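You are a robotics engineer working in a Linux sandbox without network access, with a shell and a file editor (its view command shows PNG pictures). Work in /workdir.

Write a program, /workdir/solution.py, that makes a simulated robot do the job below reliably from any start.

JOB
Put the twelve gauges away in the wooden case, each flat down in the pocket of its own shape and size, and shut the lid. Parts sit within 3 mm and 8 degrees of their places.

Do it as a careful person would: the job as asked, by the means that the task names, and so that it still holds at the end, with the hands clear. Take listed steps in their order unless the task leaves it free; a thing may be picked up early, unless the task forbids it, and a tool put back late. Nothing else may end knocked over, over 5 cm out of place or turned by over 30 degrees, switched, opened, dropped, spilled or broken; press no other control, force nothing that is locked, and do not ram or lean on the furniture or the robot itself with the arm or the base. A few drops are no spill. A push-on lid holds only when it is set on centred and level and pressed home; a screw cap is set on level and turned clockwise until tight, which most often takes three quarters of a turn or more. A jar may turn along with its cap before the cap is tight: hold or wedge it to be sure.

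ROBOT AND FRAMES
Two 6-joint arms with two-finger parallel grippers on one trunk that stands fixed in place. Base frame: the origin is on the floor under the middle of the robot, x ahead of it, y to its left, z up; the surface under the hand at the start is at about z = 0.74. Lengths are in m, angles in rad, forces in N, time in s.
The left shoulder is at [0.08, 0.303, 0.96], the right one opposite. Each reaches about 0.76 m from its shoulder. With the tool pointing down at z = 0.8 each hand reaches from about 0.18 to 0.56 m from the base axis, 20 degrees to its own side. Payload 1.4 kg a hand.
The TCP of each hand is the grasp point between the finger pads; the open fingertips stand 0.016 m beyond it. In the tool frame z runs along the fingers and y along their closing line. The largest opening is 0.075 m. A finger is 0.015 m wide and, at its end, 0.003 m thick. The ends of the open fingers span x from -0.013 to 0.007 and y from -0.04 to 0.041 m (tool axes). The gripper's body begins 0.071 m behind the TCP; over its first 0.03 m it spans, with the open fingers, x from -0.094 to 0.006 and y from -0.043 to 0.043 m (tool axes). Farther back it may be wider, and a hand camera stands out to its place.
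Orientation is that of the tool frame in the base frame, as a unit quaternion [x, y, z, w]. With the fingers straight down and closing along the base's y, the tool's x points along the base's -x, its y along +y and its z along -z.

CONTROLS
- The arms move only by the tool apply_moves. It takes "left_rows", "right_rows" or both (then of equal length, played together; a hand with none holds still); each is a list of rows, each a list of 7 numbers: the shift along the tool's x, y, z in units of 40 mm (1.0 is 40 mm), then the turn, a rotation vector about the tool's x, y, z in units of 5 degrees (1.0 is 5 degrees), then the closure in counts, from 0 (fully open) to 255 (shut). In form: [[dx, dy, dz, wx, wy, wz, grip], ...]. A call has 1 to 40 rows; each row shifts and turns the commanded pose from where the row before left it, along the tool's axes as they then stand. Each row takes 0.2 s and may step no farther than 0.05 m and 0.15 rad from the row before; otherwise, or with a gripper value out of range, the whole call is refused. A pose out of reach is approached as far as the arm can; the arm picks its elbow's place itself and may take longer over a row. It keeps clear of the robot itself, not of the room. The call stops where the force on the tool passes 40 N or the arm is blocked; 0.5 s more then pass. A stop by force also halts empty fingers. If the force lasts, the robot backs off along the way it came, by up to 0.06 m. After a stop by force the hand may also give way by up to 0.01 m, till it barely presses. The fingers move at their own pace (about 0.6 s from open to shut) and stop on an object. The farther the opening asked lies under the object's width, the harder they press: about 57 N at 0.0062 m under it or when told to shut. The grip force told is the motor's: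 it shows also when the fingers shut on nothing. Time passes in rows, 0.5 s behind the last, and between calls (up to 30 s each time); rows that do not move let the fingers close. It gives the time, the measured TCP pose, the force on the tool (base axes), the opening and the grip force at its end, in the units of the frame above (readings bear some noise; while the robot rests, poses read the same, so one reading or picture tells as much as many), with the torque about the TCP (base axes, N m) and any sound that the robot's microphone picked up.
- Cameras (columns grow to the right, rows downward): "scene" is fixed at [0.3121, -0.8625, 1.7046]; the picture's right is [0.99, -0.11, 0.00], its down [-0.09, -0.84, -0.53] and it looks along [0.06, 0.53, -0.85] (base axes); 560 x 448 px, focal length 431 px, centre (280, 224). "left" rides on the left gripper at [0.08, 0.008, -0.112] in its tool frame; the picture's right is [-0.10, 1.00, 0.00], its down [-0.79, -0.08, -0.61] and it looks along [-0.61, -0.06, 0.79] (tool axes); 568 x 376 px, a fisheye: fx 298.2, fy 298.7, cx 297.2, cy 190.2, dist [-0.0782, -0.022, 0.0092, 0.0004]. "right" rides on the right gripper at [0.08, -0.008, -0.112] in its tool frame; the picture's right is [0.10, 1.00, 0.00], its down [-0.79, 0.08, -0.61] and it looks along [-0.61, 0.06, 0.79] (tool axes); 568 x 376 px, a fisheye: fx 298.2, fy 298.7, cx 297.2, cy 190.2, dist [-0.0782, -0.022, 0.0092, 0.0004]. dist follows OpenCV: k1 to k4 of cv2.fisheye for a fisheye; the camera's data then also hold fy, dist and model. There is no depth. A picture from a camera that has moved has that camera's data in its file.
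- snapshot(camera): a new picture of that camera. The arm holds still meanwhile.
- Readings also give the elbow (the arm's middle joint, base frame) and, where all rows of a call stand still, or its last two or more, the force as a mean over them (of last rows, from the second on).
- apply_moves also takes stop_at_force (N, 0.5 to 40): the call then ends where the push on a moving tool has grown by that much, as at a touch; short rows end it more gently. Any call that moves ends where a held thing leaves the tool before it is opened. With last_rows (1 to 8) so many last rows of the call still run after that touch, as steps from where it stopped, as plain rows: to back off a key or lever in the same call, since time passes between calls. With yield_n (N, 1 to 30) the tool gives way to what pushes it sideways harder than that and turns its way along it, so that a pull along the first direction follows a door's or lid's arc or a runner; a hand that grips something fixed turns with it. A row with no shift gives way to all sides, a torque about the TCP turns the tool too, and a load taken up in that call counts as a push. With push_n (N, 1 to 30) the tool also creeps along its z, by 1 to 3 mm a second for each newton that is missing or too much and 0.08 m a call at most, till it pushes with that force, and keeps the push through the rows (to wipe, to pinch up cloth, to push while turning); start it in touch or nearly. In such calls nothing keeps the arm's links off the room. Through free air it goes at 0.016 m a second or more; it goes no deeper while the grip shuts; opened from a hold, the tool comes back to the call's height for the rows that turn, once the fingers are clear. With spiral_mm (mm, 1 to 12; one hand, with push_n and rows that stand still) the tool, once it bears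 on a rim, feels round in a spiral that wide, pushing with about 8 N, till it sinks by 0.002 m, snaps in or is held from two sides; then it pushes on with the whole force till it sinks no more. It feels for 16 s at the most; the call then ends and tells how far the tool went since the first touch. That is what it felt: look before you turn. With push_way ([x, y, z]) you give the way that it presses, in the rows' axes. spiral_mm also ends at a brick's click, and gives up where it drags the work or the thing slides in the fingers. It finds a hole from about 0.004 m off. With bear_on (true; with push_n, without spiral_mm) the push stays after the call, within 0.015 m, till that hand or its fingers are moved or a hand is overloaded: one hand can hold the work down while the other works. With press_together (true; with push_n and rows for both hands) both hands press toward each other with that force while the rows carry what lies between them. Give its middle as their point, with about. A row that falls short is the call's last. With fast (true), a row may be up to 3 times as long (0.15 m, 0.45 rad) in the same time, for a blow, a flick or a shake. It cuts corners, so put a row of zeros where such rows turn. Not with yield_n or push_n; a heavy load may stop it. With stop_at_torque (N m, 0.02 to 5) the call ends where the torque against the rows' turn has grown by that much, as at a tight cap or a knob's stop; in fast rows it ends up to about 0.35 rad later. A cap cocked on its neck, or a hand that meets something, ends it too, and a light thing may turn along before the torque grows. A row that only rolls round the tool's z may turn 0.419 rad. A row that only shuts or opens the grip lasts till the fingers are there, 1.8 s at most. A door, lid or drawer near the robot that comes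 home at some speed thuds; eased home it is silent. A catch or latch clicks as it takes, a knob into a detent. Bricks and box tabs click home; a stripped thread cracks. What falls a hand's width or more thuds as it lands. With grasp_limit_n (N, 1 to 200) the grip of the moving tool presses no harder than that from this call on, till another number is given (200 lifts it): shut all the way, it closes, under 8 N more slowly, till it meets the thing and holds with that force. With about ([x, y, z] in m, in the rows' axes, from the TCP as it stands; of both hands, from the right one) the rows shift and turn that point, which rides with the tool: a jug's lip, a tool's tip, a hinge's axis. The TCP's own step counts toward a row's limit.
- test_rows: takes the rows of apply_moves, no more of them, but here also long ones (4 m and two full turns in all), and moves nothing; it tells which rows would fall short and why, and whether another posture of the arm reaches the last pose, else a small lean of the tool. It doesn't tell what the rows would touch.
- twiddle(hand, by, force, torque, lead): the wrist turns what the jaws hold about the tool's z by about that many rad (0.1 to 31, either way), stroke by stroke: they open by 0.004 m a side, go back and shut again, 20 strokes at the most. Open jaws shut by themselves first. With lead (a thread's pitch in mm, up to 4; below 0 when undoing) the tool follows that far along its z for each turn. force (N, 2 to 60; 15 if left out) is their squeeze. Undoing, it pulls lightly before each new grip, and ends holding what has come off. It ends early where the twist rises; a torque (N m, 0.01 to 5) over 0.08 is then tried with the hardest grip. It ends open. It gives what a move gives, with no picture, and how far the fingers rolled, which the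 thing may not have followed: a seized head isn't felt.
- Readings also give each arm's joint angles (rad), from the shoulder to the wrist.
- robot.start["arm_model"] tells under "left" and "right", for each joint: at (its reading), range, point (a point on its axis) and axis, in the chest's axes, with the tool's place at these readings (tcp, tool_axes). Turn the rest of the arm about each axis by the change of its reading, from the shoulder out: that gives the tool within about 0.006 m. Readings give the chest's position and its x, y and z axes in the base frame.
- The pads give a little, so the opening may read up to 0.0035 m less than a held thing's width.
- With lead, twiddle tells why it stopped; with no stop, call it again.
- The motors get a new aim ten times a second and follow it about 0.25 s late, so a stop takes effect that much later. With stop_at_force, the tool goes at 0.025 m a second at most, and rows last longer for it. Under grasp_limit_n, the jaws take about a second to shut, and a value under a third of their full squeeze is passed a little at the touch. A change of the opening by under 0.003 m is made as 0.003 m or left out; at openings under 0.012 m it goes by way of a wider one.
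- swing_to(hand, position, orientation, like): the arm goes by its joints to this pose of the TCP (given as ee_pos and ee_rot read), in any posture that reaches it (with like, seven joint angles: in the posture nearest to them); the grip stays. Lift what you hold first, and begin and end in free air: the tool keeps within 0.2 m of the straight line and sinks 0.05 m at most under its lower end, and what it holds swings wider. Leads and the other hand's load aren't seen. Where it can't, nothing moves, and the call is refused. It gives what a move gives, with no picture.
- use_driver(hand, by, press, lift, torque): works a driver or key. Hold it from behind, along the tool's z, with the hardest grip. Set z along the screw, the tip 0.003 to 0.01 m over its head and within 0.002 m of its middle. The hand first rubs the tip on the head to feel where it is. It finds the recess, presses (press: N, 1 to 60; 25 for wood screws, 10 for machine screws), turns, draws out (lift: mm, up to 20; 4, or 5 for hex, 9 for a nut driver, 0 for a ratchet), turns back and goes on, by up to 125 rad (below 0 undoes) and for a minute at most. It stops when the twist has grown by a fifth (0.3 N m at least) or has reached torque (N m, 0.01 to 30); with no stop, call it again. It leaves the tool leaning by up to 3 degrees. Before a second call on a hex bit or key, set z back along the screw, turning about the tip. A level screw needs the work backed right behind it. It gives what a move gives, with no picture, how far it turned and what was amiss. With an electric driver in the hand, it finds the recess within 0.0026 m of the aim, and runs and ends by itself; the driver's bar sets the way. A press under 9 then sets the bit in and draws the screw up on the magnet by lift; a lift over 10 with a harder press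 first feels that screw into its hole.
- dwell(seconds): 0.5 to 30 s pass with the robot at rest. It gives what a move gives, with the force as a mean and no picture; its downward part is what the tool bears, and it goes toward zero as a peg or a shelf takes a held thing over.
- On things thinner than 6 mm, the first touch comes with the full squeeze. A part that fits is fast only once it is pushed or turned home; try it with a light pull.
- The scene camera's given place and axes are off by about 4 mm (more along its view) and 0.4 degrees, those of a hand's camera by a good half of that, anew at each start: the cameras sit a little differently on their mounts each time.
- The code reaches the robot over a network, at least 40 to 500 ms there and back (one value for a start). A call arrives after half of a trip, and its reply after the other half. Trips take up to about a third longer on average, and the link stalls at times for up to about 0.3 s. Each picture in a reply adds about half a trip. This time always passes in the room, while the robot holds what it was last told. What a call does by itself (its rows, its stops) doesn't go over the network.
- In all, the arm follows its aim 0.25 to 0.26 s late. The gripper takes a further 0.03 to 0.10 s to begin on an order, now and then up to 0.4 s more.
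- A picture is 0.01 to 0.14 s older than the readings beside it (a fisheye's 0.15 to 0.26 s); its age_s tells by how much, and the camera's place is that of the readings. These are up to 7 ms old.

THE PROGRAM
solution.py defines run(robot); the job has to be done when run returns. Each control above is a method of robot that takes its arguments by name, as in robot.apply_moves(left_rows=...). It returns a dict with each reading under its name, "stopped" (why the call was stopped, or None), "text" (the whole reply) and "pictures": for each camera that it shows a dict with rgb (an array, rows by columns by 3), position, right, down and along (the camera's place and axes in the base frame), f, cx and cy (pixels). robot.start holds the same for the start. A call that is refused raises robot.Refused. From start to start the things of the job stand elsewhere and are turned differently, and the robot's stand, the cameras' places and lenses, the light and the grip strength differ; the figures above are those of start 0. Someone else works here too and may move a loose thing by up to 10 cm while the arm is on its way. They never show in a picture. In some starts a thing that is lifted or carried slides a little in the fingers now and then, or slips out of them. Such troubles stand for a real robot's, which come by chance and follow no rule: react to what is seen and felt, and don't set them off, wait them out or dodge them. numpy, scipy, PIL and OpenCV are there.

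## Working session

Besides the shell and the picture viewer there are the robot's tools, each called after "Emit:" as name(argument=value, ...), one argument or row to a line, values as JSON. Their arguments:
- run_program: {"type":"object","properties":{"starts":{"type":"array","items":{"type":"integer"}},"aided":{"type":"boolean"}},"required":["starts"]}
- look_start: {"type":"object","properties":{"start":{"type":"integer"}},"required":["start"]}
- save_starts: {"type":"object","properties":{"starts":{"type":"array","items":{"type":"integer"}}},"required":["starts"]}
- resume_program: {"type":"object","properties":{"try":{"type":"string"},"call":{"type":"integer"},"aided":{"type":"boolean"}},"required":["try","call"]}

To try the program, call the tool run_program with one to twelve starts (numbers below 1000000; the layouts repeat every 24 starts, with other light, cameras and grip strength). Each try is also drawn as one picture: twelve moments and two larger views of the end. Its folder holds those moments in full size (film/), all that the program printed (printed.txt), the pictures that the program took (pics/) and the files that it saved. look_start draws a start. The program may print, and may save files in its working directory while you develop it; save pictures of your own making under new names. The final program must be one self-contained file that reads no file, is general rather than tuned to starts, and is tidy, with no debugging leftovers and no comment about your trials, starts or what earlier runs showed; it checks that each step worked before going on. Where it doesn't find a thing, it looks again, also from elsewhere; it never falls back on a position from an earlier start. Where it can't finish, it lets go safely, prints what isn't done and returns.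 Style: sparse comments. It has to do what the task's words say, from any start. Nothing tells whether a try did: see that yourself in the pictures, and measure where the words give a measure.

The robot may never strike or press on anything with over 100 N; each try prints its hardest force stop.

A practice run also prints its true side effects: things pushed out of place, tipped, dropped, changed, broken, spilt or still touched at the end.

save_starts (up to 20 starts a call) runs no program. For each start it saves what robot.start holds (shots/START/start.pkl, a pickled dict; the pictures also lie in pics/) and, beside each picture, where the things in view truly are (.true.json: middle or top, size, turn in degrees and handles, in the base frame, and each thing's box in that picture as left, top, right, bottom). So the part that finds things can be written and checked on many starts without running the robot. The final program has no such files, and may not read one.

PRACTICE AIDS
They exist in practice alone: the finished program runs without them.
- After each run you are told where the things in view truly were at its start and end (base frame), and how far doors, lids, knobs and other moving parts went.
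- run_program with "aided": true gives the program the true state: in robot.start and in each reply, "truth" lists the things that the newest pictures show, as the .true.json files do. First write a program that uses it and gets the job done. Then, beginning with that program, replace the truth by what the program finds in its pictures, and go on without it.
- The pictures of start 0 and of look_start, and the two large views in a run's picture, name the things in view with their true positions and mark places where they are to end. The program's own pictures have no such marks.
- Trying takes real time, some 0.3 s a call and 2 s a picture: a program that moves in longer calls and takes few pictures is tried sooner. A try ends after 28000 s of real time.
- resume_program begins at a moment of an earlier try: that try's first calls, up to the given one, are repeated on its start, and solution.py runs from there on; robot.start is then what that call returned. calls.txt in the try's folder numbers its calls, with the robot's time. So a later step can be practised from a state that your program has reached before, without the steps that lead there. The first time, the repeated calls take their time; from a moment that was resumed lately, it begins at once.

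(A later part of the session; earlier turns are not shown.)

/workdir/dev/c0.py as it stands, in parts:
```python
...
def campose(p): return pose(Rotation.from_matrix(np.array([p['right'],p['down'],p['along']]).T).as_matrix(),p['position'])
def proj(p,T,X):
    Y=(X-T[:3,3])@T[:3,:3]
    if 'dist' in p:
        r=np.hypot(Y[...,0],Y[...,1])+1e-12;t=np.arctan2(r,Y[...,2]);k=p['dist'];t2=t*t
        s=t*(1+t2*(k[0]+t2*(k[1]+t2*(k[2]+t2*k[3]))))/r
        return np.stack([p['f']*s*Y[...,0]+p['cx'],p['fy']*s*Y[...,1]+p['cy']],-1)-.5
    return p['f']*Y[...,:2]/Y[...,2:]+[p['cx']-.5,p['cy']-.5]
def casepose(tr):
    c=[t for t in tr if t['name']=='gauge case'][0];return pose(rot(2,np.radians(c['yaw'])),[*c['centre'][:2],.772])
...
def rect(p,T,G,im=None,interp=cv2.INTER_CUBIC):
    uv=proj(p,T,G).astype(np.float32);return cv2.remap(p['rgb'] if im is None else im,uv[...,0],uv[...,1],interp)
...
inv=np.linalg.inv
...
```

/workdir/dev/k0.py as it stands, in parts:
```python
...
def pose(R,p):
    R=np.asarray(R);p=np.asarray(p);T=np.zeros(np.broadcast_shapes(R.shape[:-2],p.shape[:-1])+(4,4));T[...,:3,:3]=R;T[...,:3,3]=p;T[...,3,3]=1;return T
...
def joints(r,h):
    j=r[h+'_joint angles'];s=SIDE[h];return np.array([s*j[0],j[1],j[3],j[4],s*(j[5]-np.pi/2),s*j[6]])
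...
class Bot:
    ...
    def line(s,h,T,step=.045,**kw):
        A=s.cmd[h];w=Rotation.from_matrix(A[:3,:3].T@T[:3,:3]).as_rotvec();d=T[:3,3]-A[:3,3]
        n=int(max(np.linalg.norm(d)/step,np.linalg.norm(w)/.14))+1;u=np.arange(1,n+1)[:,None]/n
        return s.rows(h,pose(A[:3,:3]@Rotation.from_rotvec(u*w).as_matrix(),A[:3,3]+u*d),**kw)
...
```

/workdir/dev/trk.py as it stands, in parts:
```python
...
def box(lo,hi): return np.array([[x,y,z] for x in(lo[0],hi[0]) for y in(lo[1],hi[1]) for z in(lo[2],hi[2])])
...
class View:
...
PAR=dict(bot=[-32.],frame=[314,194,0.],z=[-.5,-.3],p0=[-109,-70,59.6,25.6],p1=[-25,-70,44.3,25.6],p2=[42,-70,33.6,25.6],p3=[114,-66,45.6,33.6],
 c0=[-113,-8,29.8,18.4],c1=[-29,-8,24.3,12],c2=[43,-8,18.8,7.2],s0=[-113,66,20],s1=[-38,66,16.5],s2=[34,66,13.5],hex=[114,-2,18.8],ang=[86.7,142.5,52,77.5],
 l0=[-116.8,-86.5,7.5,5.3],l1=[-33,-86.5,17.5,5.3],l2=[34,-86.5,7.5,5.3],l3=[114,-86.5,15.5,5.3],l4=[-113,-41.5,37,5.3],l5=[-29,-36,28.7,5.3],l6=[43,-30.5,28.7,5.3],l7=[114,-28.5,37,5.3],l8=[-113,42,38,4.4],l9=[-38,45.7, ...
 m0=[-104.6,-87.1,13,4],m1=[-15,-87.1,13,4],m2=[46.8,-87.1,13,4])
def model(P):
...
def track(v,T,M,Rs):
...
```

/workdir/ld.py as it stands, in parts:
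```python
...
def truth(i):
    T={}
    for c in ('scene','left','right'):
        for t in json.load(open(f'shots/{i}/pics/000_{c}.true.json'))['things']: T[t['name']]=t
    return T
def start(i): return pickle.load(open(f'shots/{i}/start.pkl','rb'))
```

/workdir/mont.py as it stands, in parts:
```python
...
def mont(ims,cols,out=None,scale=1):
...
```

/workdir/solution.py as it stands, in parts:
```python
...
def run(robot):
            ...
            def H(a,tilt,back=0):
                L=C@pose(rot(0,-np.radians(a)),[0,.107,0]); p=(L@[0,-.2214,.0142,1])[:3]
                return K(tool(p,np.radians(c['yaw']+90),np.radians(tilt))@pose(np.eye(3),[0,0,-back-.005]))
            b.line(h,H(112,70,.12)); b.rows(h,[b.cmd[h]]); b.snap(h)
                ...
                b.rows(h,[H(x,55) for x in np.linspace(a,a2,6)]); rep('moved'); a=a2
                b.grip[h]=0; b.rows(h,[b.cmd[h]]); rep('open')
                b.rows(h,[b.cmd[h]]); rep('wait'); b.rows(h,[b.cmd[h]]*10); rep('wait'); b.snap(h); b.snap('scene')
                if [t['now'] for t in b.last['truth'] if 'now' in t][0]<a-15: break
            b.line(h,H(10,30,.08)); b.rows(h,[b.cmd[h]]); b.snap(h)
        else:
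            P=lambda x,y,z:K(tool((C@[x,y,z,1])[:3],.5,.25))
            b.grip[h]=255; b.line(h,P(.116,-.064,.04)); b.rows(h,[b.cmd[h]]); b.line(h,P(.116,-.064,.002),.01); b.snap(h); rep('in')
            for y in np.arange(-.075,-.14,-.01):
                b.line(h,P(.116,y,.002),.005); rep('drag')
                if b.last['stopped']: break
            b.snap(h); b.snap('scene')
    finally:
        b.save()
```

View /workdir/v/m.png

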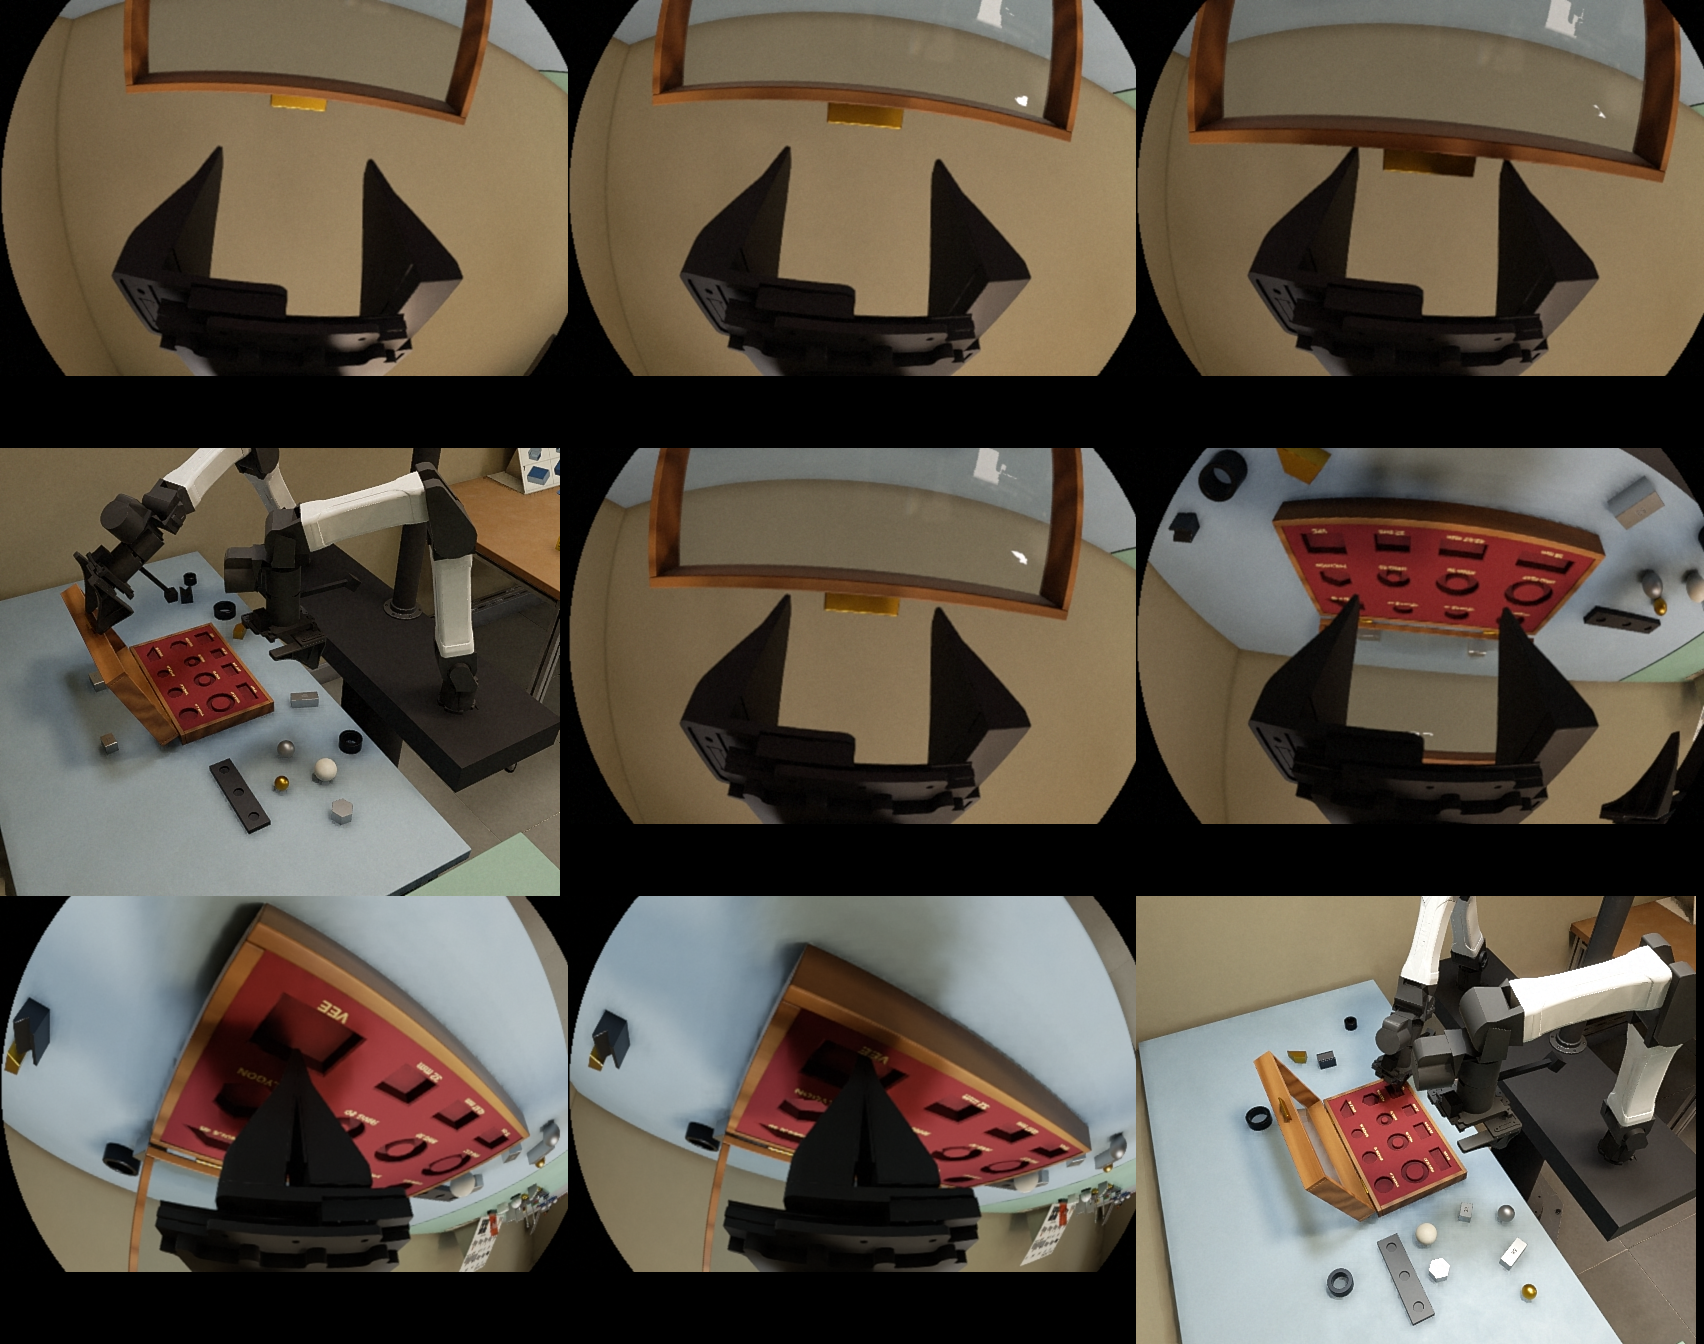

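```bash
cd /workdir; sed -i 's/\[0,0,-back-.005\]/[0.003,0,-back+.013]/; s/np.arange(-.075,-.14,-.01)/np.arange(-.095,-.24,-.015)/; s/P(.116,y,.002)/P(.116,y,-.004)/' solution.py
```

```text
(no output)
```

Emit:
run_program(
  starts=[22,13],
  aided=true,
)

```text
start 22: the program ran to its end; ended at 59 s after 48 calls; force stops 1, the hardest at 40 N; side effects: none; picture: runs/007_start22/film.png
truly, at the start (base frame, m): gauge case middle [0.419, -0.117, 0.756], turned -90.0 degrees; long gauge block middle [0.246, 0.057, 0.752], turned -23.0 degrees; medium gauge block middle [0.619, -0.219, 0.752], turned 92.0 degrees; short gauge block middle [0.652, -0.019, 0.752], turned 93.0 degrees; vee block middle [0.31, -0.454, 0.754], turned 73.0 degrees; large ring gauge middle [0.251, -0.339, 0.752], turned 137.0 degrees; medium ring gauge middle [0.229, 0.209, 0.752], turned -107.0 degrees; small ring gauge middle [0.27, -0.526, 0.752], turned -34.0 degrees; hexagon gauge middle [0.338, 0.345, 0.752], turned -96.0 degrees; angle gauge middle [0.252, -0.244, 0.752], turned -132.0 degrees; large master sphere middle [0.316, 0.254, 0.761], turned 150.0 degrees; medium master sphere middle [0.353, 0.168, 0.757], turned -112.0 degrees; small master sphere middle [0.401, 0.237, 0.754], turned -114.0 degrees; sphere rest middle [0.48, 0.216, 0.746], turned -90.0 degrees; gauge case lid middle [0.59, -0.117, 0.863], turned to 112.0 degrees (shut 0.0, open 112.0)
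truly, at the end (base frame, m): gauge case middle [0.419, -0.116, 0.756], turned -90.0 degrees; long gauge block middle [0.246, 0.057, 0.752], turned -23.0 degrees; medium gauge block middle [0.619, -0.219, 0.752], turned 92.0 degrees; short gauge block middle [0.652, -0.019, 0.752], turned 93.0 degrees; vee block middle [0.31, -0.454, 0.754], turned 73.0 degrees; large ring gauge middle [0.251, -0.339, 0.752], turned 137.0 degrees; medium ring gauge middle [0.229, 0.209, 0.752], turned -107.0 degrees; small ring gauge middle [0.27, -0.526, 0.752], turned -34.0 degrees; hexagon gauge middle [0.338, 0.345, 0.752], turned -96.0 degrees; angle gauge middle [0.252, -0.244, 0.752], turned -132.0 degrees; large master sphere middle [0.316, 0.254, 0.761], turned 150.0 degrees; medium master sphere middle [0.353, 0.168, 0.757], turned -112.0 degrees; small master sphere middle [0.401, 0.237, 0.754], turned -114.0 degrees; gauge case lid middle [0.418, -0.116, 0.798], turned to -0.0 degrees (shut 0.0, open 112.0); sphere rest middle [0.48, 0.216, 0.746], turned -90.0 degrees
truly, parts that move: gauge case lid turns from 0 (shut) to 112 (open) degrees: 112 at the start, -0 to 112 on the way, -0 at the end
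grip 10.8 112.0 [0.419, -0.117, 0.756] -90.0 [-8.6, -2.8, 0.1] 0.0499 []
moved 12.7 103.4 [0.419, -0.117, 0.756] -90.0 [10.3, 3.1, 0.8] 0.0499 []
open 13.7 103.4 [0.419, -0.117, 0.756] -90.0 [7.2, 2.4, 1.7] 0.0749 []
wait 14.6 103.4 [0.419, -0.117, 0.756] -90.0 [7.5, 3.0, 0.9] 0.0749 []
wait 17.3 103.5 [0.419, -0.117, 0.756] -90.0 [7.8, 2.6, 1.8] 0.0749 []
grip 20.4 103.6 [0.419, -0.117, 0.756] -90.0 [4.2, 1.3, 0.4] 0.0499 []
moved 22.3 91.4 [0.419, -0.117, 0.756] -90.0 [8.8, 2.0, 2.9] 0.0499 []
open 23.4 91.2 [0.419, -0.117, 0.756] -90.0 [6.2, 2.8, 1.7] 0.0749 []
wait 24.3 91.2 [0.419, -0.117, 0.756] -90.0 [5.0, 3.6, 3.6] 0.0749 []
wait 26.9 91.3 [0.419, -0.117, 0.756] -90.0 [5.8, 2.3, 2.6] 0.0749 []
grip 30.1 91.4 [0.419, -0.117, 0.756] -90.0 [4.4, 1.9, 2.6] 0.0499 []
moved 32.0 77.8 [0.419, -0.117, 0.756] -90.0 [5.8, 0.8, 3.7] 0.0499 []
open 33.1 77.7 [0.419, -0.117, 0.756] -90.0 [2.4, 1.8, 3.8] 0.0749 []
wait 34.0 77.7 [0.419, -0.117, 0.756] -90.0 [3.1, 1.7, 2.9] 0.0749 []
wait 36.7 77.7 [0.419, -0.117, 0.756] -90.0 [2.5, 1.4, 2.2] 0.0749 []
grip 39.9 77.7 [0.419, -0.117, 0.756] -90.0 [4.6, 3.2, 4.2] 0.0499 []
moved 41.7 60.2 [0.419, -0.117, 0.756] -90.0 [0.5, -0.2, 7.9] 0.0499 []
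open 42.8 59.6 [0.419, -0.117, 0.756] -90.0 [-1.4, 0.4, 6.5] 0.0749 []
wait 43.6 59.6 [0.419, -0.117, 0.756] -90.0 [-1.2, -0.2, 6.7] 0.0749 []
wait 46.3 59.5 [0.419, -0.117, 0.756] -90.0 [-2.6, 0.7, 6.0] 0.0749 []
grip 49.5 59.3 [0.419, -0.117, 0.756] -90.0 [-1.2, -0.8, 7.3] 0.0499 []
moved 51.4 41.7 [0.419, -0.117, 0.756] -90.0 [-14.5, -5.3, 17.0] 0.0502 []
STOP rows1 stopped in row 1 (right hand): the force on the tool passed its limit at 40 N (the readings are from after the stop); the commanded pose is now the measured one
open 52.3 34.1 [0.419, -0.116, 0.756] -90.0 [-4.8, -0.5, -0.8] 0.0715 []
wait 53.2 33.6 [0.419, -0.116, 0.756] -90.0 [-5.6, -1.6, 0.4] 0.0749 []
wait 55.9 33.6 [0.419, -0.116, 0.756] -90.0 [-6.1, -1.6, 0.8] 0.0749 []

start 13: the program ran to its end; ended at 18 s after 17 calls; force stops 0; side effects: gauge case is still touched; picture: runs/007_start13/film.png
truly, at the start (base frame, m): gauge case middle [0.427, 0.014, 0.756], turned -88.0 degrees; long gauge block middle [0.321, 0.366, 0.752], turned 24.0 degrees; medium gauge block middle [0.602, -0.141, 0.752], turned 162.0 degrees; short gauge block middle [0.362, 0.25, 0.752], turned -127.0 degrees; vee block middle [0.481, -0.291, 0.754], turned 176.0 degrees; large ring gauge middle [0.689, -0.173, 0.752], turned -140.0 degrees; medium ring gauge middle [0.643, 0.277, 0.752], turned 83.0 degrees; small ring gauge middle [0.373, -0.403, 0.752], turned 164.0 degrees; hexagon gauge middle [0.466, 0.334, 0.752], turned -161.0 degrees; angle gauge middle [0.55, -0.337, 0.752], turned -27.0 degrees; large master sphere middle [0.458, 0.262, 0.761], turned 179.0 degrees; medium master sphere middle [0.289, 0.289, 0.757], turned -84.0 degrees; small master sphere middle [0.334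, 0.441, 0.754], turned 138.0 degrees; sphere rest middle [0.53, 0.316, 0.746], turned -90.0 degrees; gauge case lid middle [0.598, 0.018, 0.863], turned to 112.0 degrees (shut 0.0, open 112.0)
truly, at the end (base frame, m): gauge case middle [0.426, 0.014, 0.756], turned -89.0 degrees; long gauge block middle [0.321, 0.366, 0.752], turned 24.0 degrees; medium gauge block middle [0.602, -0.141, 0.752], turned 162.0 degrees; short gauge block middle [0.362, 0.25, 0.752], turned -127.0 degrees; vee block middle [0.481, -0.291, 0.754], turned 176.0 degrees; large ring gauge middle [0.689, -0.173, 0.752], turned -140.0 degrees; medium ring gauge middle [0.643, 0.277, 0.752], turned 83.0 degrees; small ring gauge middle [0.373, -0.403, 0.752], turned 164.0 degrees; hexagon gauge middle [0.466, 0.334, 0.752], turned -161.0 degrees; angle gauge middle [0.55, -0.337, 0.752], turned -27.0 degrees; large master sphere middle [0.458, 0.262, 0.761], turned 179.0 degrees; medium master sphere middle [0.289, 0.289, 0.757], turned -84.0 degrees; small master sphere middle [0.334, 0.441, 0.754], turned 138.0 degrees; gauge case lid middle [0.597, 0.017, 0.863], turned to 112.0 degrees (shut 0.0, open 112.0); sphere rest middle [0.53, 0.316, 0.746], turned -90.0 degrees
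truly, parts that move: gauge case lid turns from 0 (shut) to 112 (open) degrees: 112 at the start, 112 to 112 on the way, 112 at the end
in 5.0 112.0 [0.427, 0.014, 0.756] -88.0 [0.4, -1.0, 5.9] 0.0 []
drag 7.2 112.0 [0.427, 0.014, 0.756] -88.0 [1.3, -0.4, 7.8] 0.0 []
drag 8.7 112.0 [0.427, 0.014, 0.756] -88.0 [5.7, -0.1, 5.4] 0.0 []
drag 10.1 112.0 [0.427, 0.014, 0.756] -88.0 [8.0, 0.7, 2.7] 0.0 []
drag 11.6 112.0 [0.427, 0.014, 0.756] -88.0 [10.3, -0.6, 0.2] 0.0 []
drag 13.1 112.0 [0.426, 0.014, 0.756] -89.0 [13.6, 0.1, -4.8] 0.0 []
drag 13.9 112.0 [0.426, 0.014, 0.756] -89.0 [13.4, 0.4, -2.3] 0.0 []
drag 14.8 112.0 [0.426, 0.014, 0.756] -89.0 [13.6, 1.1, -2.3] 0.0 []
drag 15.6 112.0 [0.426, 0.014, 0.756] -89.0 [13.2, 0.6, -2.6] 0.0 []
drag 16.4 112.0 [0.426, 0.014, 0.756] -89.0 [13.2, -0.3, -2.0] 0.0 []
drag 17.3 112.0 [0.426, 0.014, 0.756] -89.0 [12.4, 0.4, -3.1] 0.0 []
```

```bash
cd /workdir
cat > t9.py <<'E'
import sys;sys.path.insert(0,'dev')
from trk import *;from mont import mont;from ld import *
d=pickle.load(open('runs/007_start13/data.pkl','rb'))
for l in d['log'][-7:-2]: print(l['r']['right_ee_pos'],fk('right',l['cmd'])[:3,3].round(3),[x for x in l['r']['text'].split('\n') if not x.startswith(('left_','right_','chest','t:'))])
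ims=[]
for i,z in((9,.893),(12,.893),(4,.893),(19,.74),(9,.74),(22,.74)):
    p=start(i)['pictures']['scene'];R=.002 if z>.8 else .004
    y,x=np.meshgrid(np.arange(280,-280,-1)*R,(np.arange(250,-150,-1) if z>.8 else np.arange(400,0,-1))*R);G=np.stack([x,y,x*0+z],-1)
    im=(255*(rect(p,campose(p),G)/255)**.6).astype(np.uint8)[...,::-1].copy();im[(abs((x+.001)%.1)<R*.99)|(abs((y+.001)%.1)<R*.99)]//=2;im[(abs(x)<R/2)|(abs(y)<R/2)]=(0,255,255);ims.append(im)
mont(ims,3,'v/m.png')
E
python3 t9.py
```

```text
[0.346, -0.0892, 0.7836] [ 0.296 -0.1    0.769] ["right joints allow a turn about the tool's z of: [1.92, -2.269]"]
[0.3419, -0.0864, 0.7857] [ 0.28  -0.101  0.769] ["right joints allow a turn about the tool's z of: [0.0, -2.269]"]
[0.3413, -0.0862, 0.7861] [ 0.265 -0.101  0.769] ["right hand out of reach, approached as far as the arm can: row 1 (row 1: the arm would meet the robot's body; short by 0.003 m and 0.0 rad)", "right joints allow a turn about the tool's z of: [0.0, -2.094]"]
[0.3413, -0.0862, 0.7861] [ 0.25  -0.102  0.769] ["right hand out of reach, approached as far as the arm can: row 1 (row 1: the arm would meet the robot's body; short by 0.004 m and 0.0 rad)", "right joints allow a turn about the tool's z of: [0.0, -2.094]"]
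[0.3413, -0.0862, 0.7861] [ 0.234 -0.103  0.768] ["right hand out of reach, approached as far as the arm can: row 1 (row 1: the arm would meet the robot's body; short by 0.004 m and 0.0 rad)", "right joints allow a turn about the tool's z of: [0.0, -2.094]"]
```

View /workdir/v/m.png

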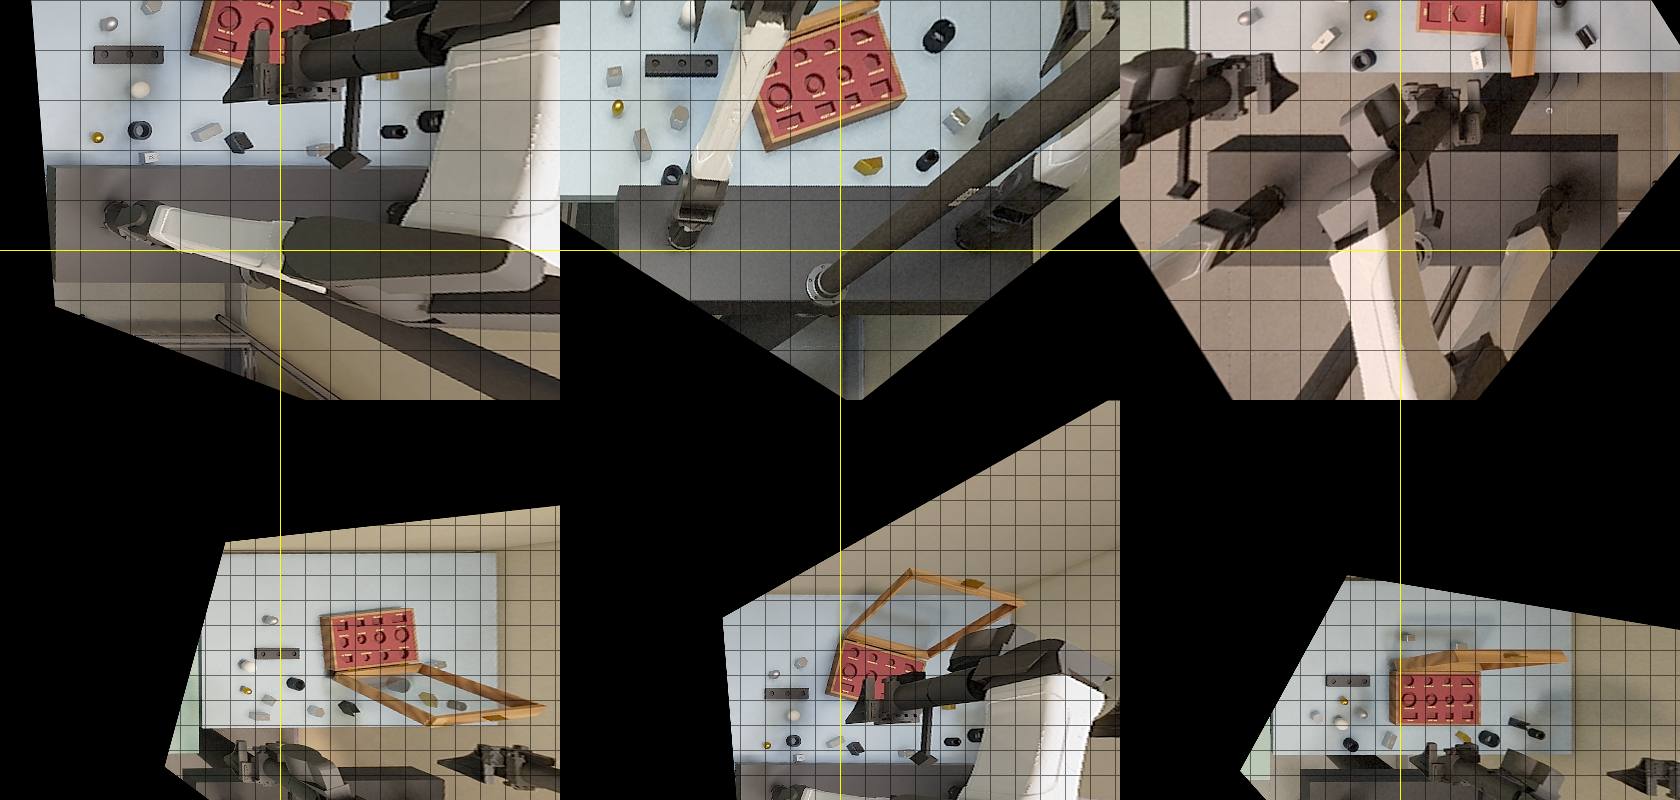

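```bash
cd /workdir; cat > t9.py <<'E'
import sys;sys.path.insert(0,'dev')
from trk import *;from mont import mont;from ld import *
ims=[]
for i,h in((19,'right'),(14,'left')):
    s=start(i);p=s['pictures']['scene'];T=fk(h,joints(s,h));R=.0006
    x,z=np.meshgrid(np.arange(-280,560)*R,np.arange(-600,250)*R);G=np.stack([x,x*0,z],-1)
    im=(255*(rect(p,inv(T)@campose(p),G)/255)**.6).astype(np.uint8)[...,::-1].copy();m=(abs((x+R/2)%.05)<R)|(abs((z+R/2)%.05)<R);im[m]=im[m]//2+60;im[(abs(x)<R/2)|(abs(z)<R/2)]=(0,255,255);ims.append(im)
mont(ims,2,'v/m.png')
PAR.update(pickle.load(open('v/PAR.pkl','rb')));M=model(PAR)
ims=[]
for i in (2,21,19,7,1,5):
    s=start(i);v=View(dict(pic=s['pictures']['scene'],cam='scene'));T=inv(casepose(truth(i).values()))@campose(v.p);T,_=track(v,T,M,[8,6,4,2])
    L=pose(rot(0,-np.radians(112)),[0,.107,0]);im=cv2.resize(v.p['rgb'][...,::-1],None,fx=2.5,fy=2.5,interpolation=cv2.INTER_CUBIC)
    for B in(box((-.165,-.212,.001),(.165,-.002,.051)),box((-.025,-.23,.011),(.025,-.212,.017))):
        uv=((proj(v.p,inv(L)@T,B)+.5)*2.5).astype(int)
        for a in range(8):
            for b in(1,2,4):
                if not a&b: cv2.line(im,uv[a],uv[a|b],(0,255,0),1)
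    c=((proj(v.p,inv(L)@T,np.array([0,-.11,.02]))+.5)*2.5).astype(int);ims.append(im[max(0,c[1]-210):c[1]+210,max(0,c[0]-280):c[0]+280])
mont(ims,3,'v/n.png')
E
python3 t9.py
```

```text
(no output)
```

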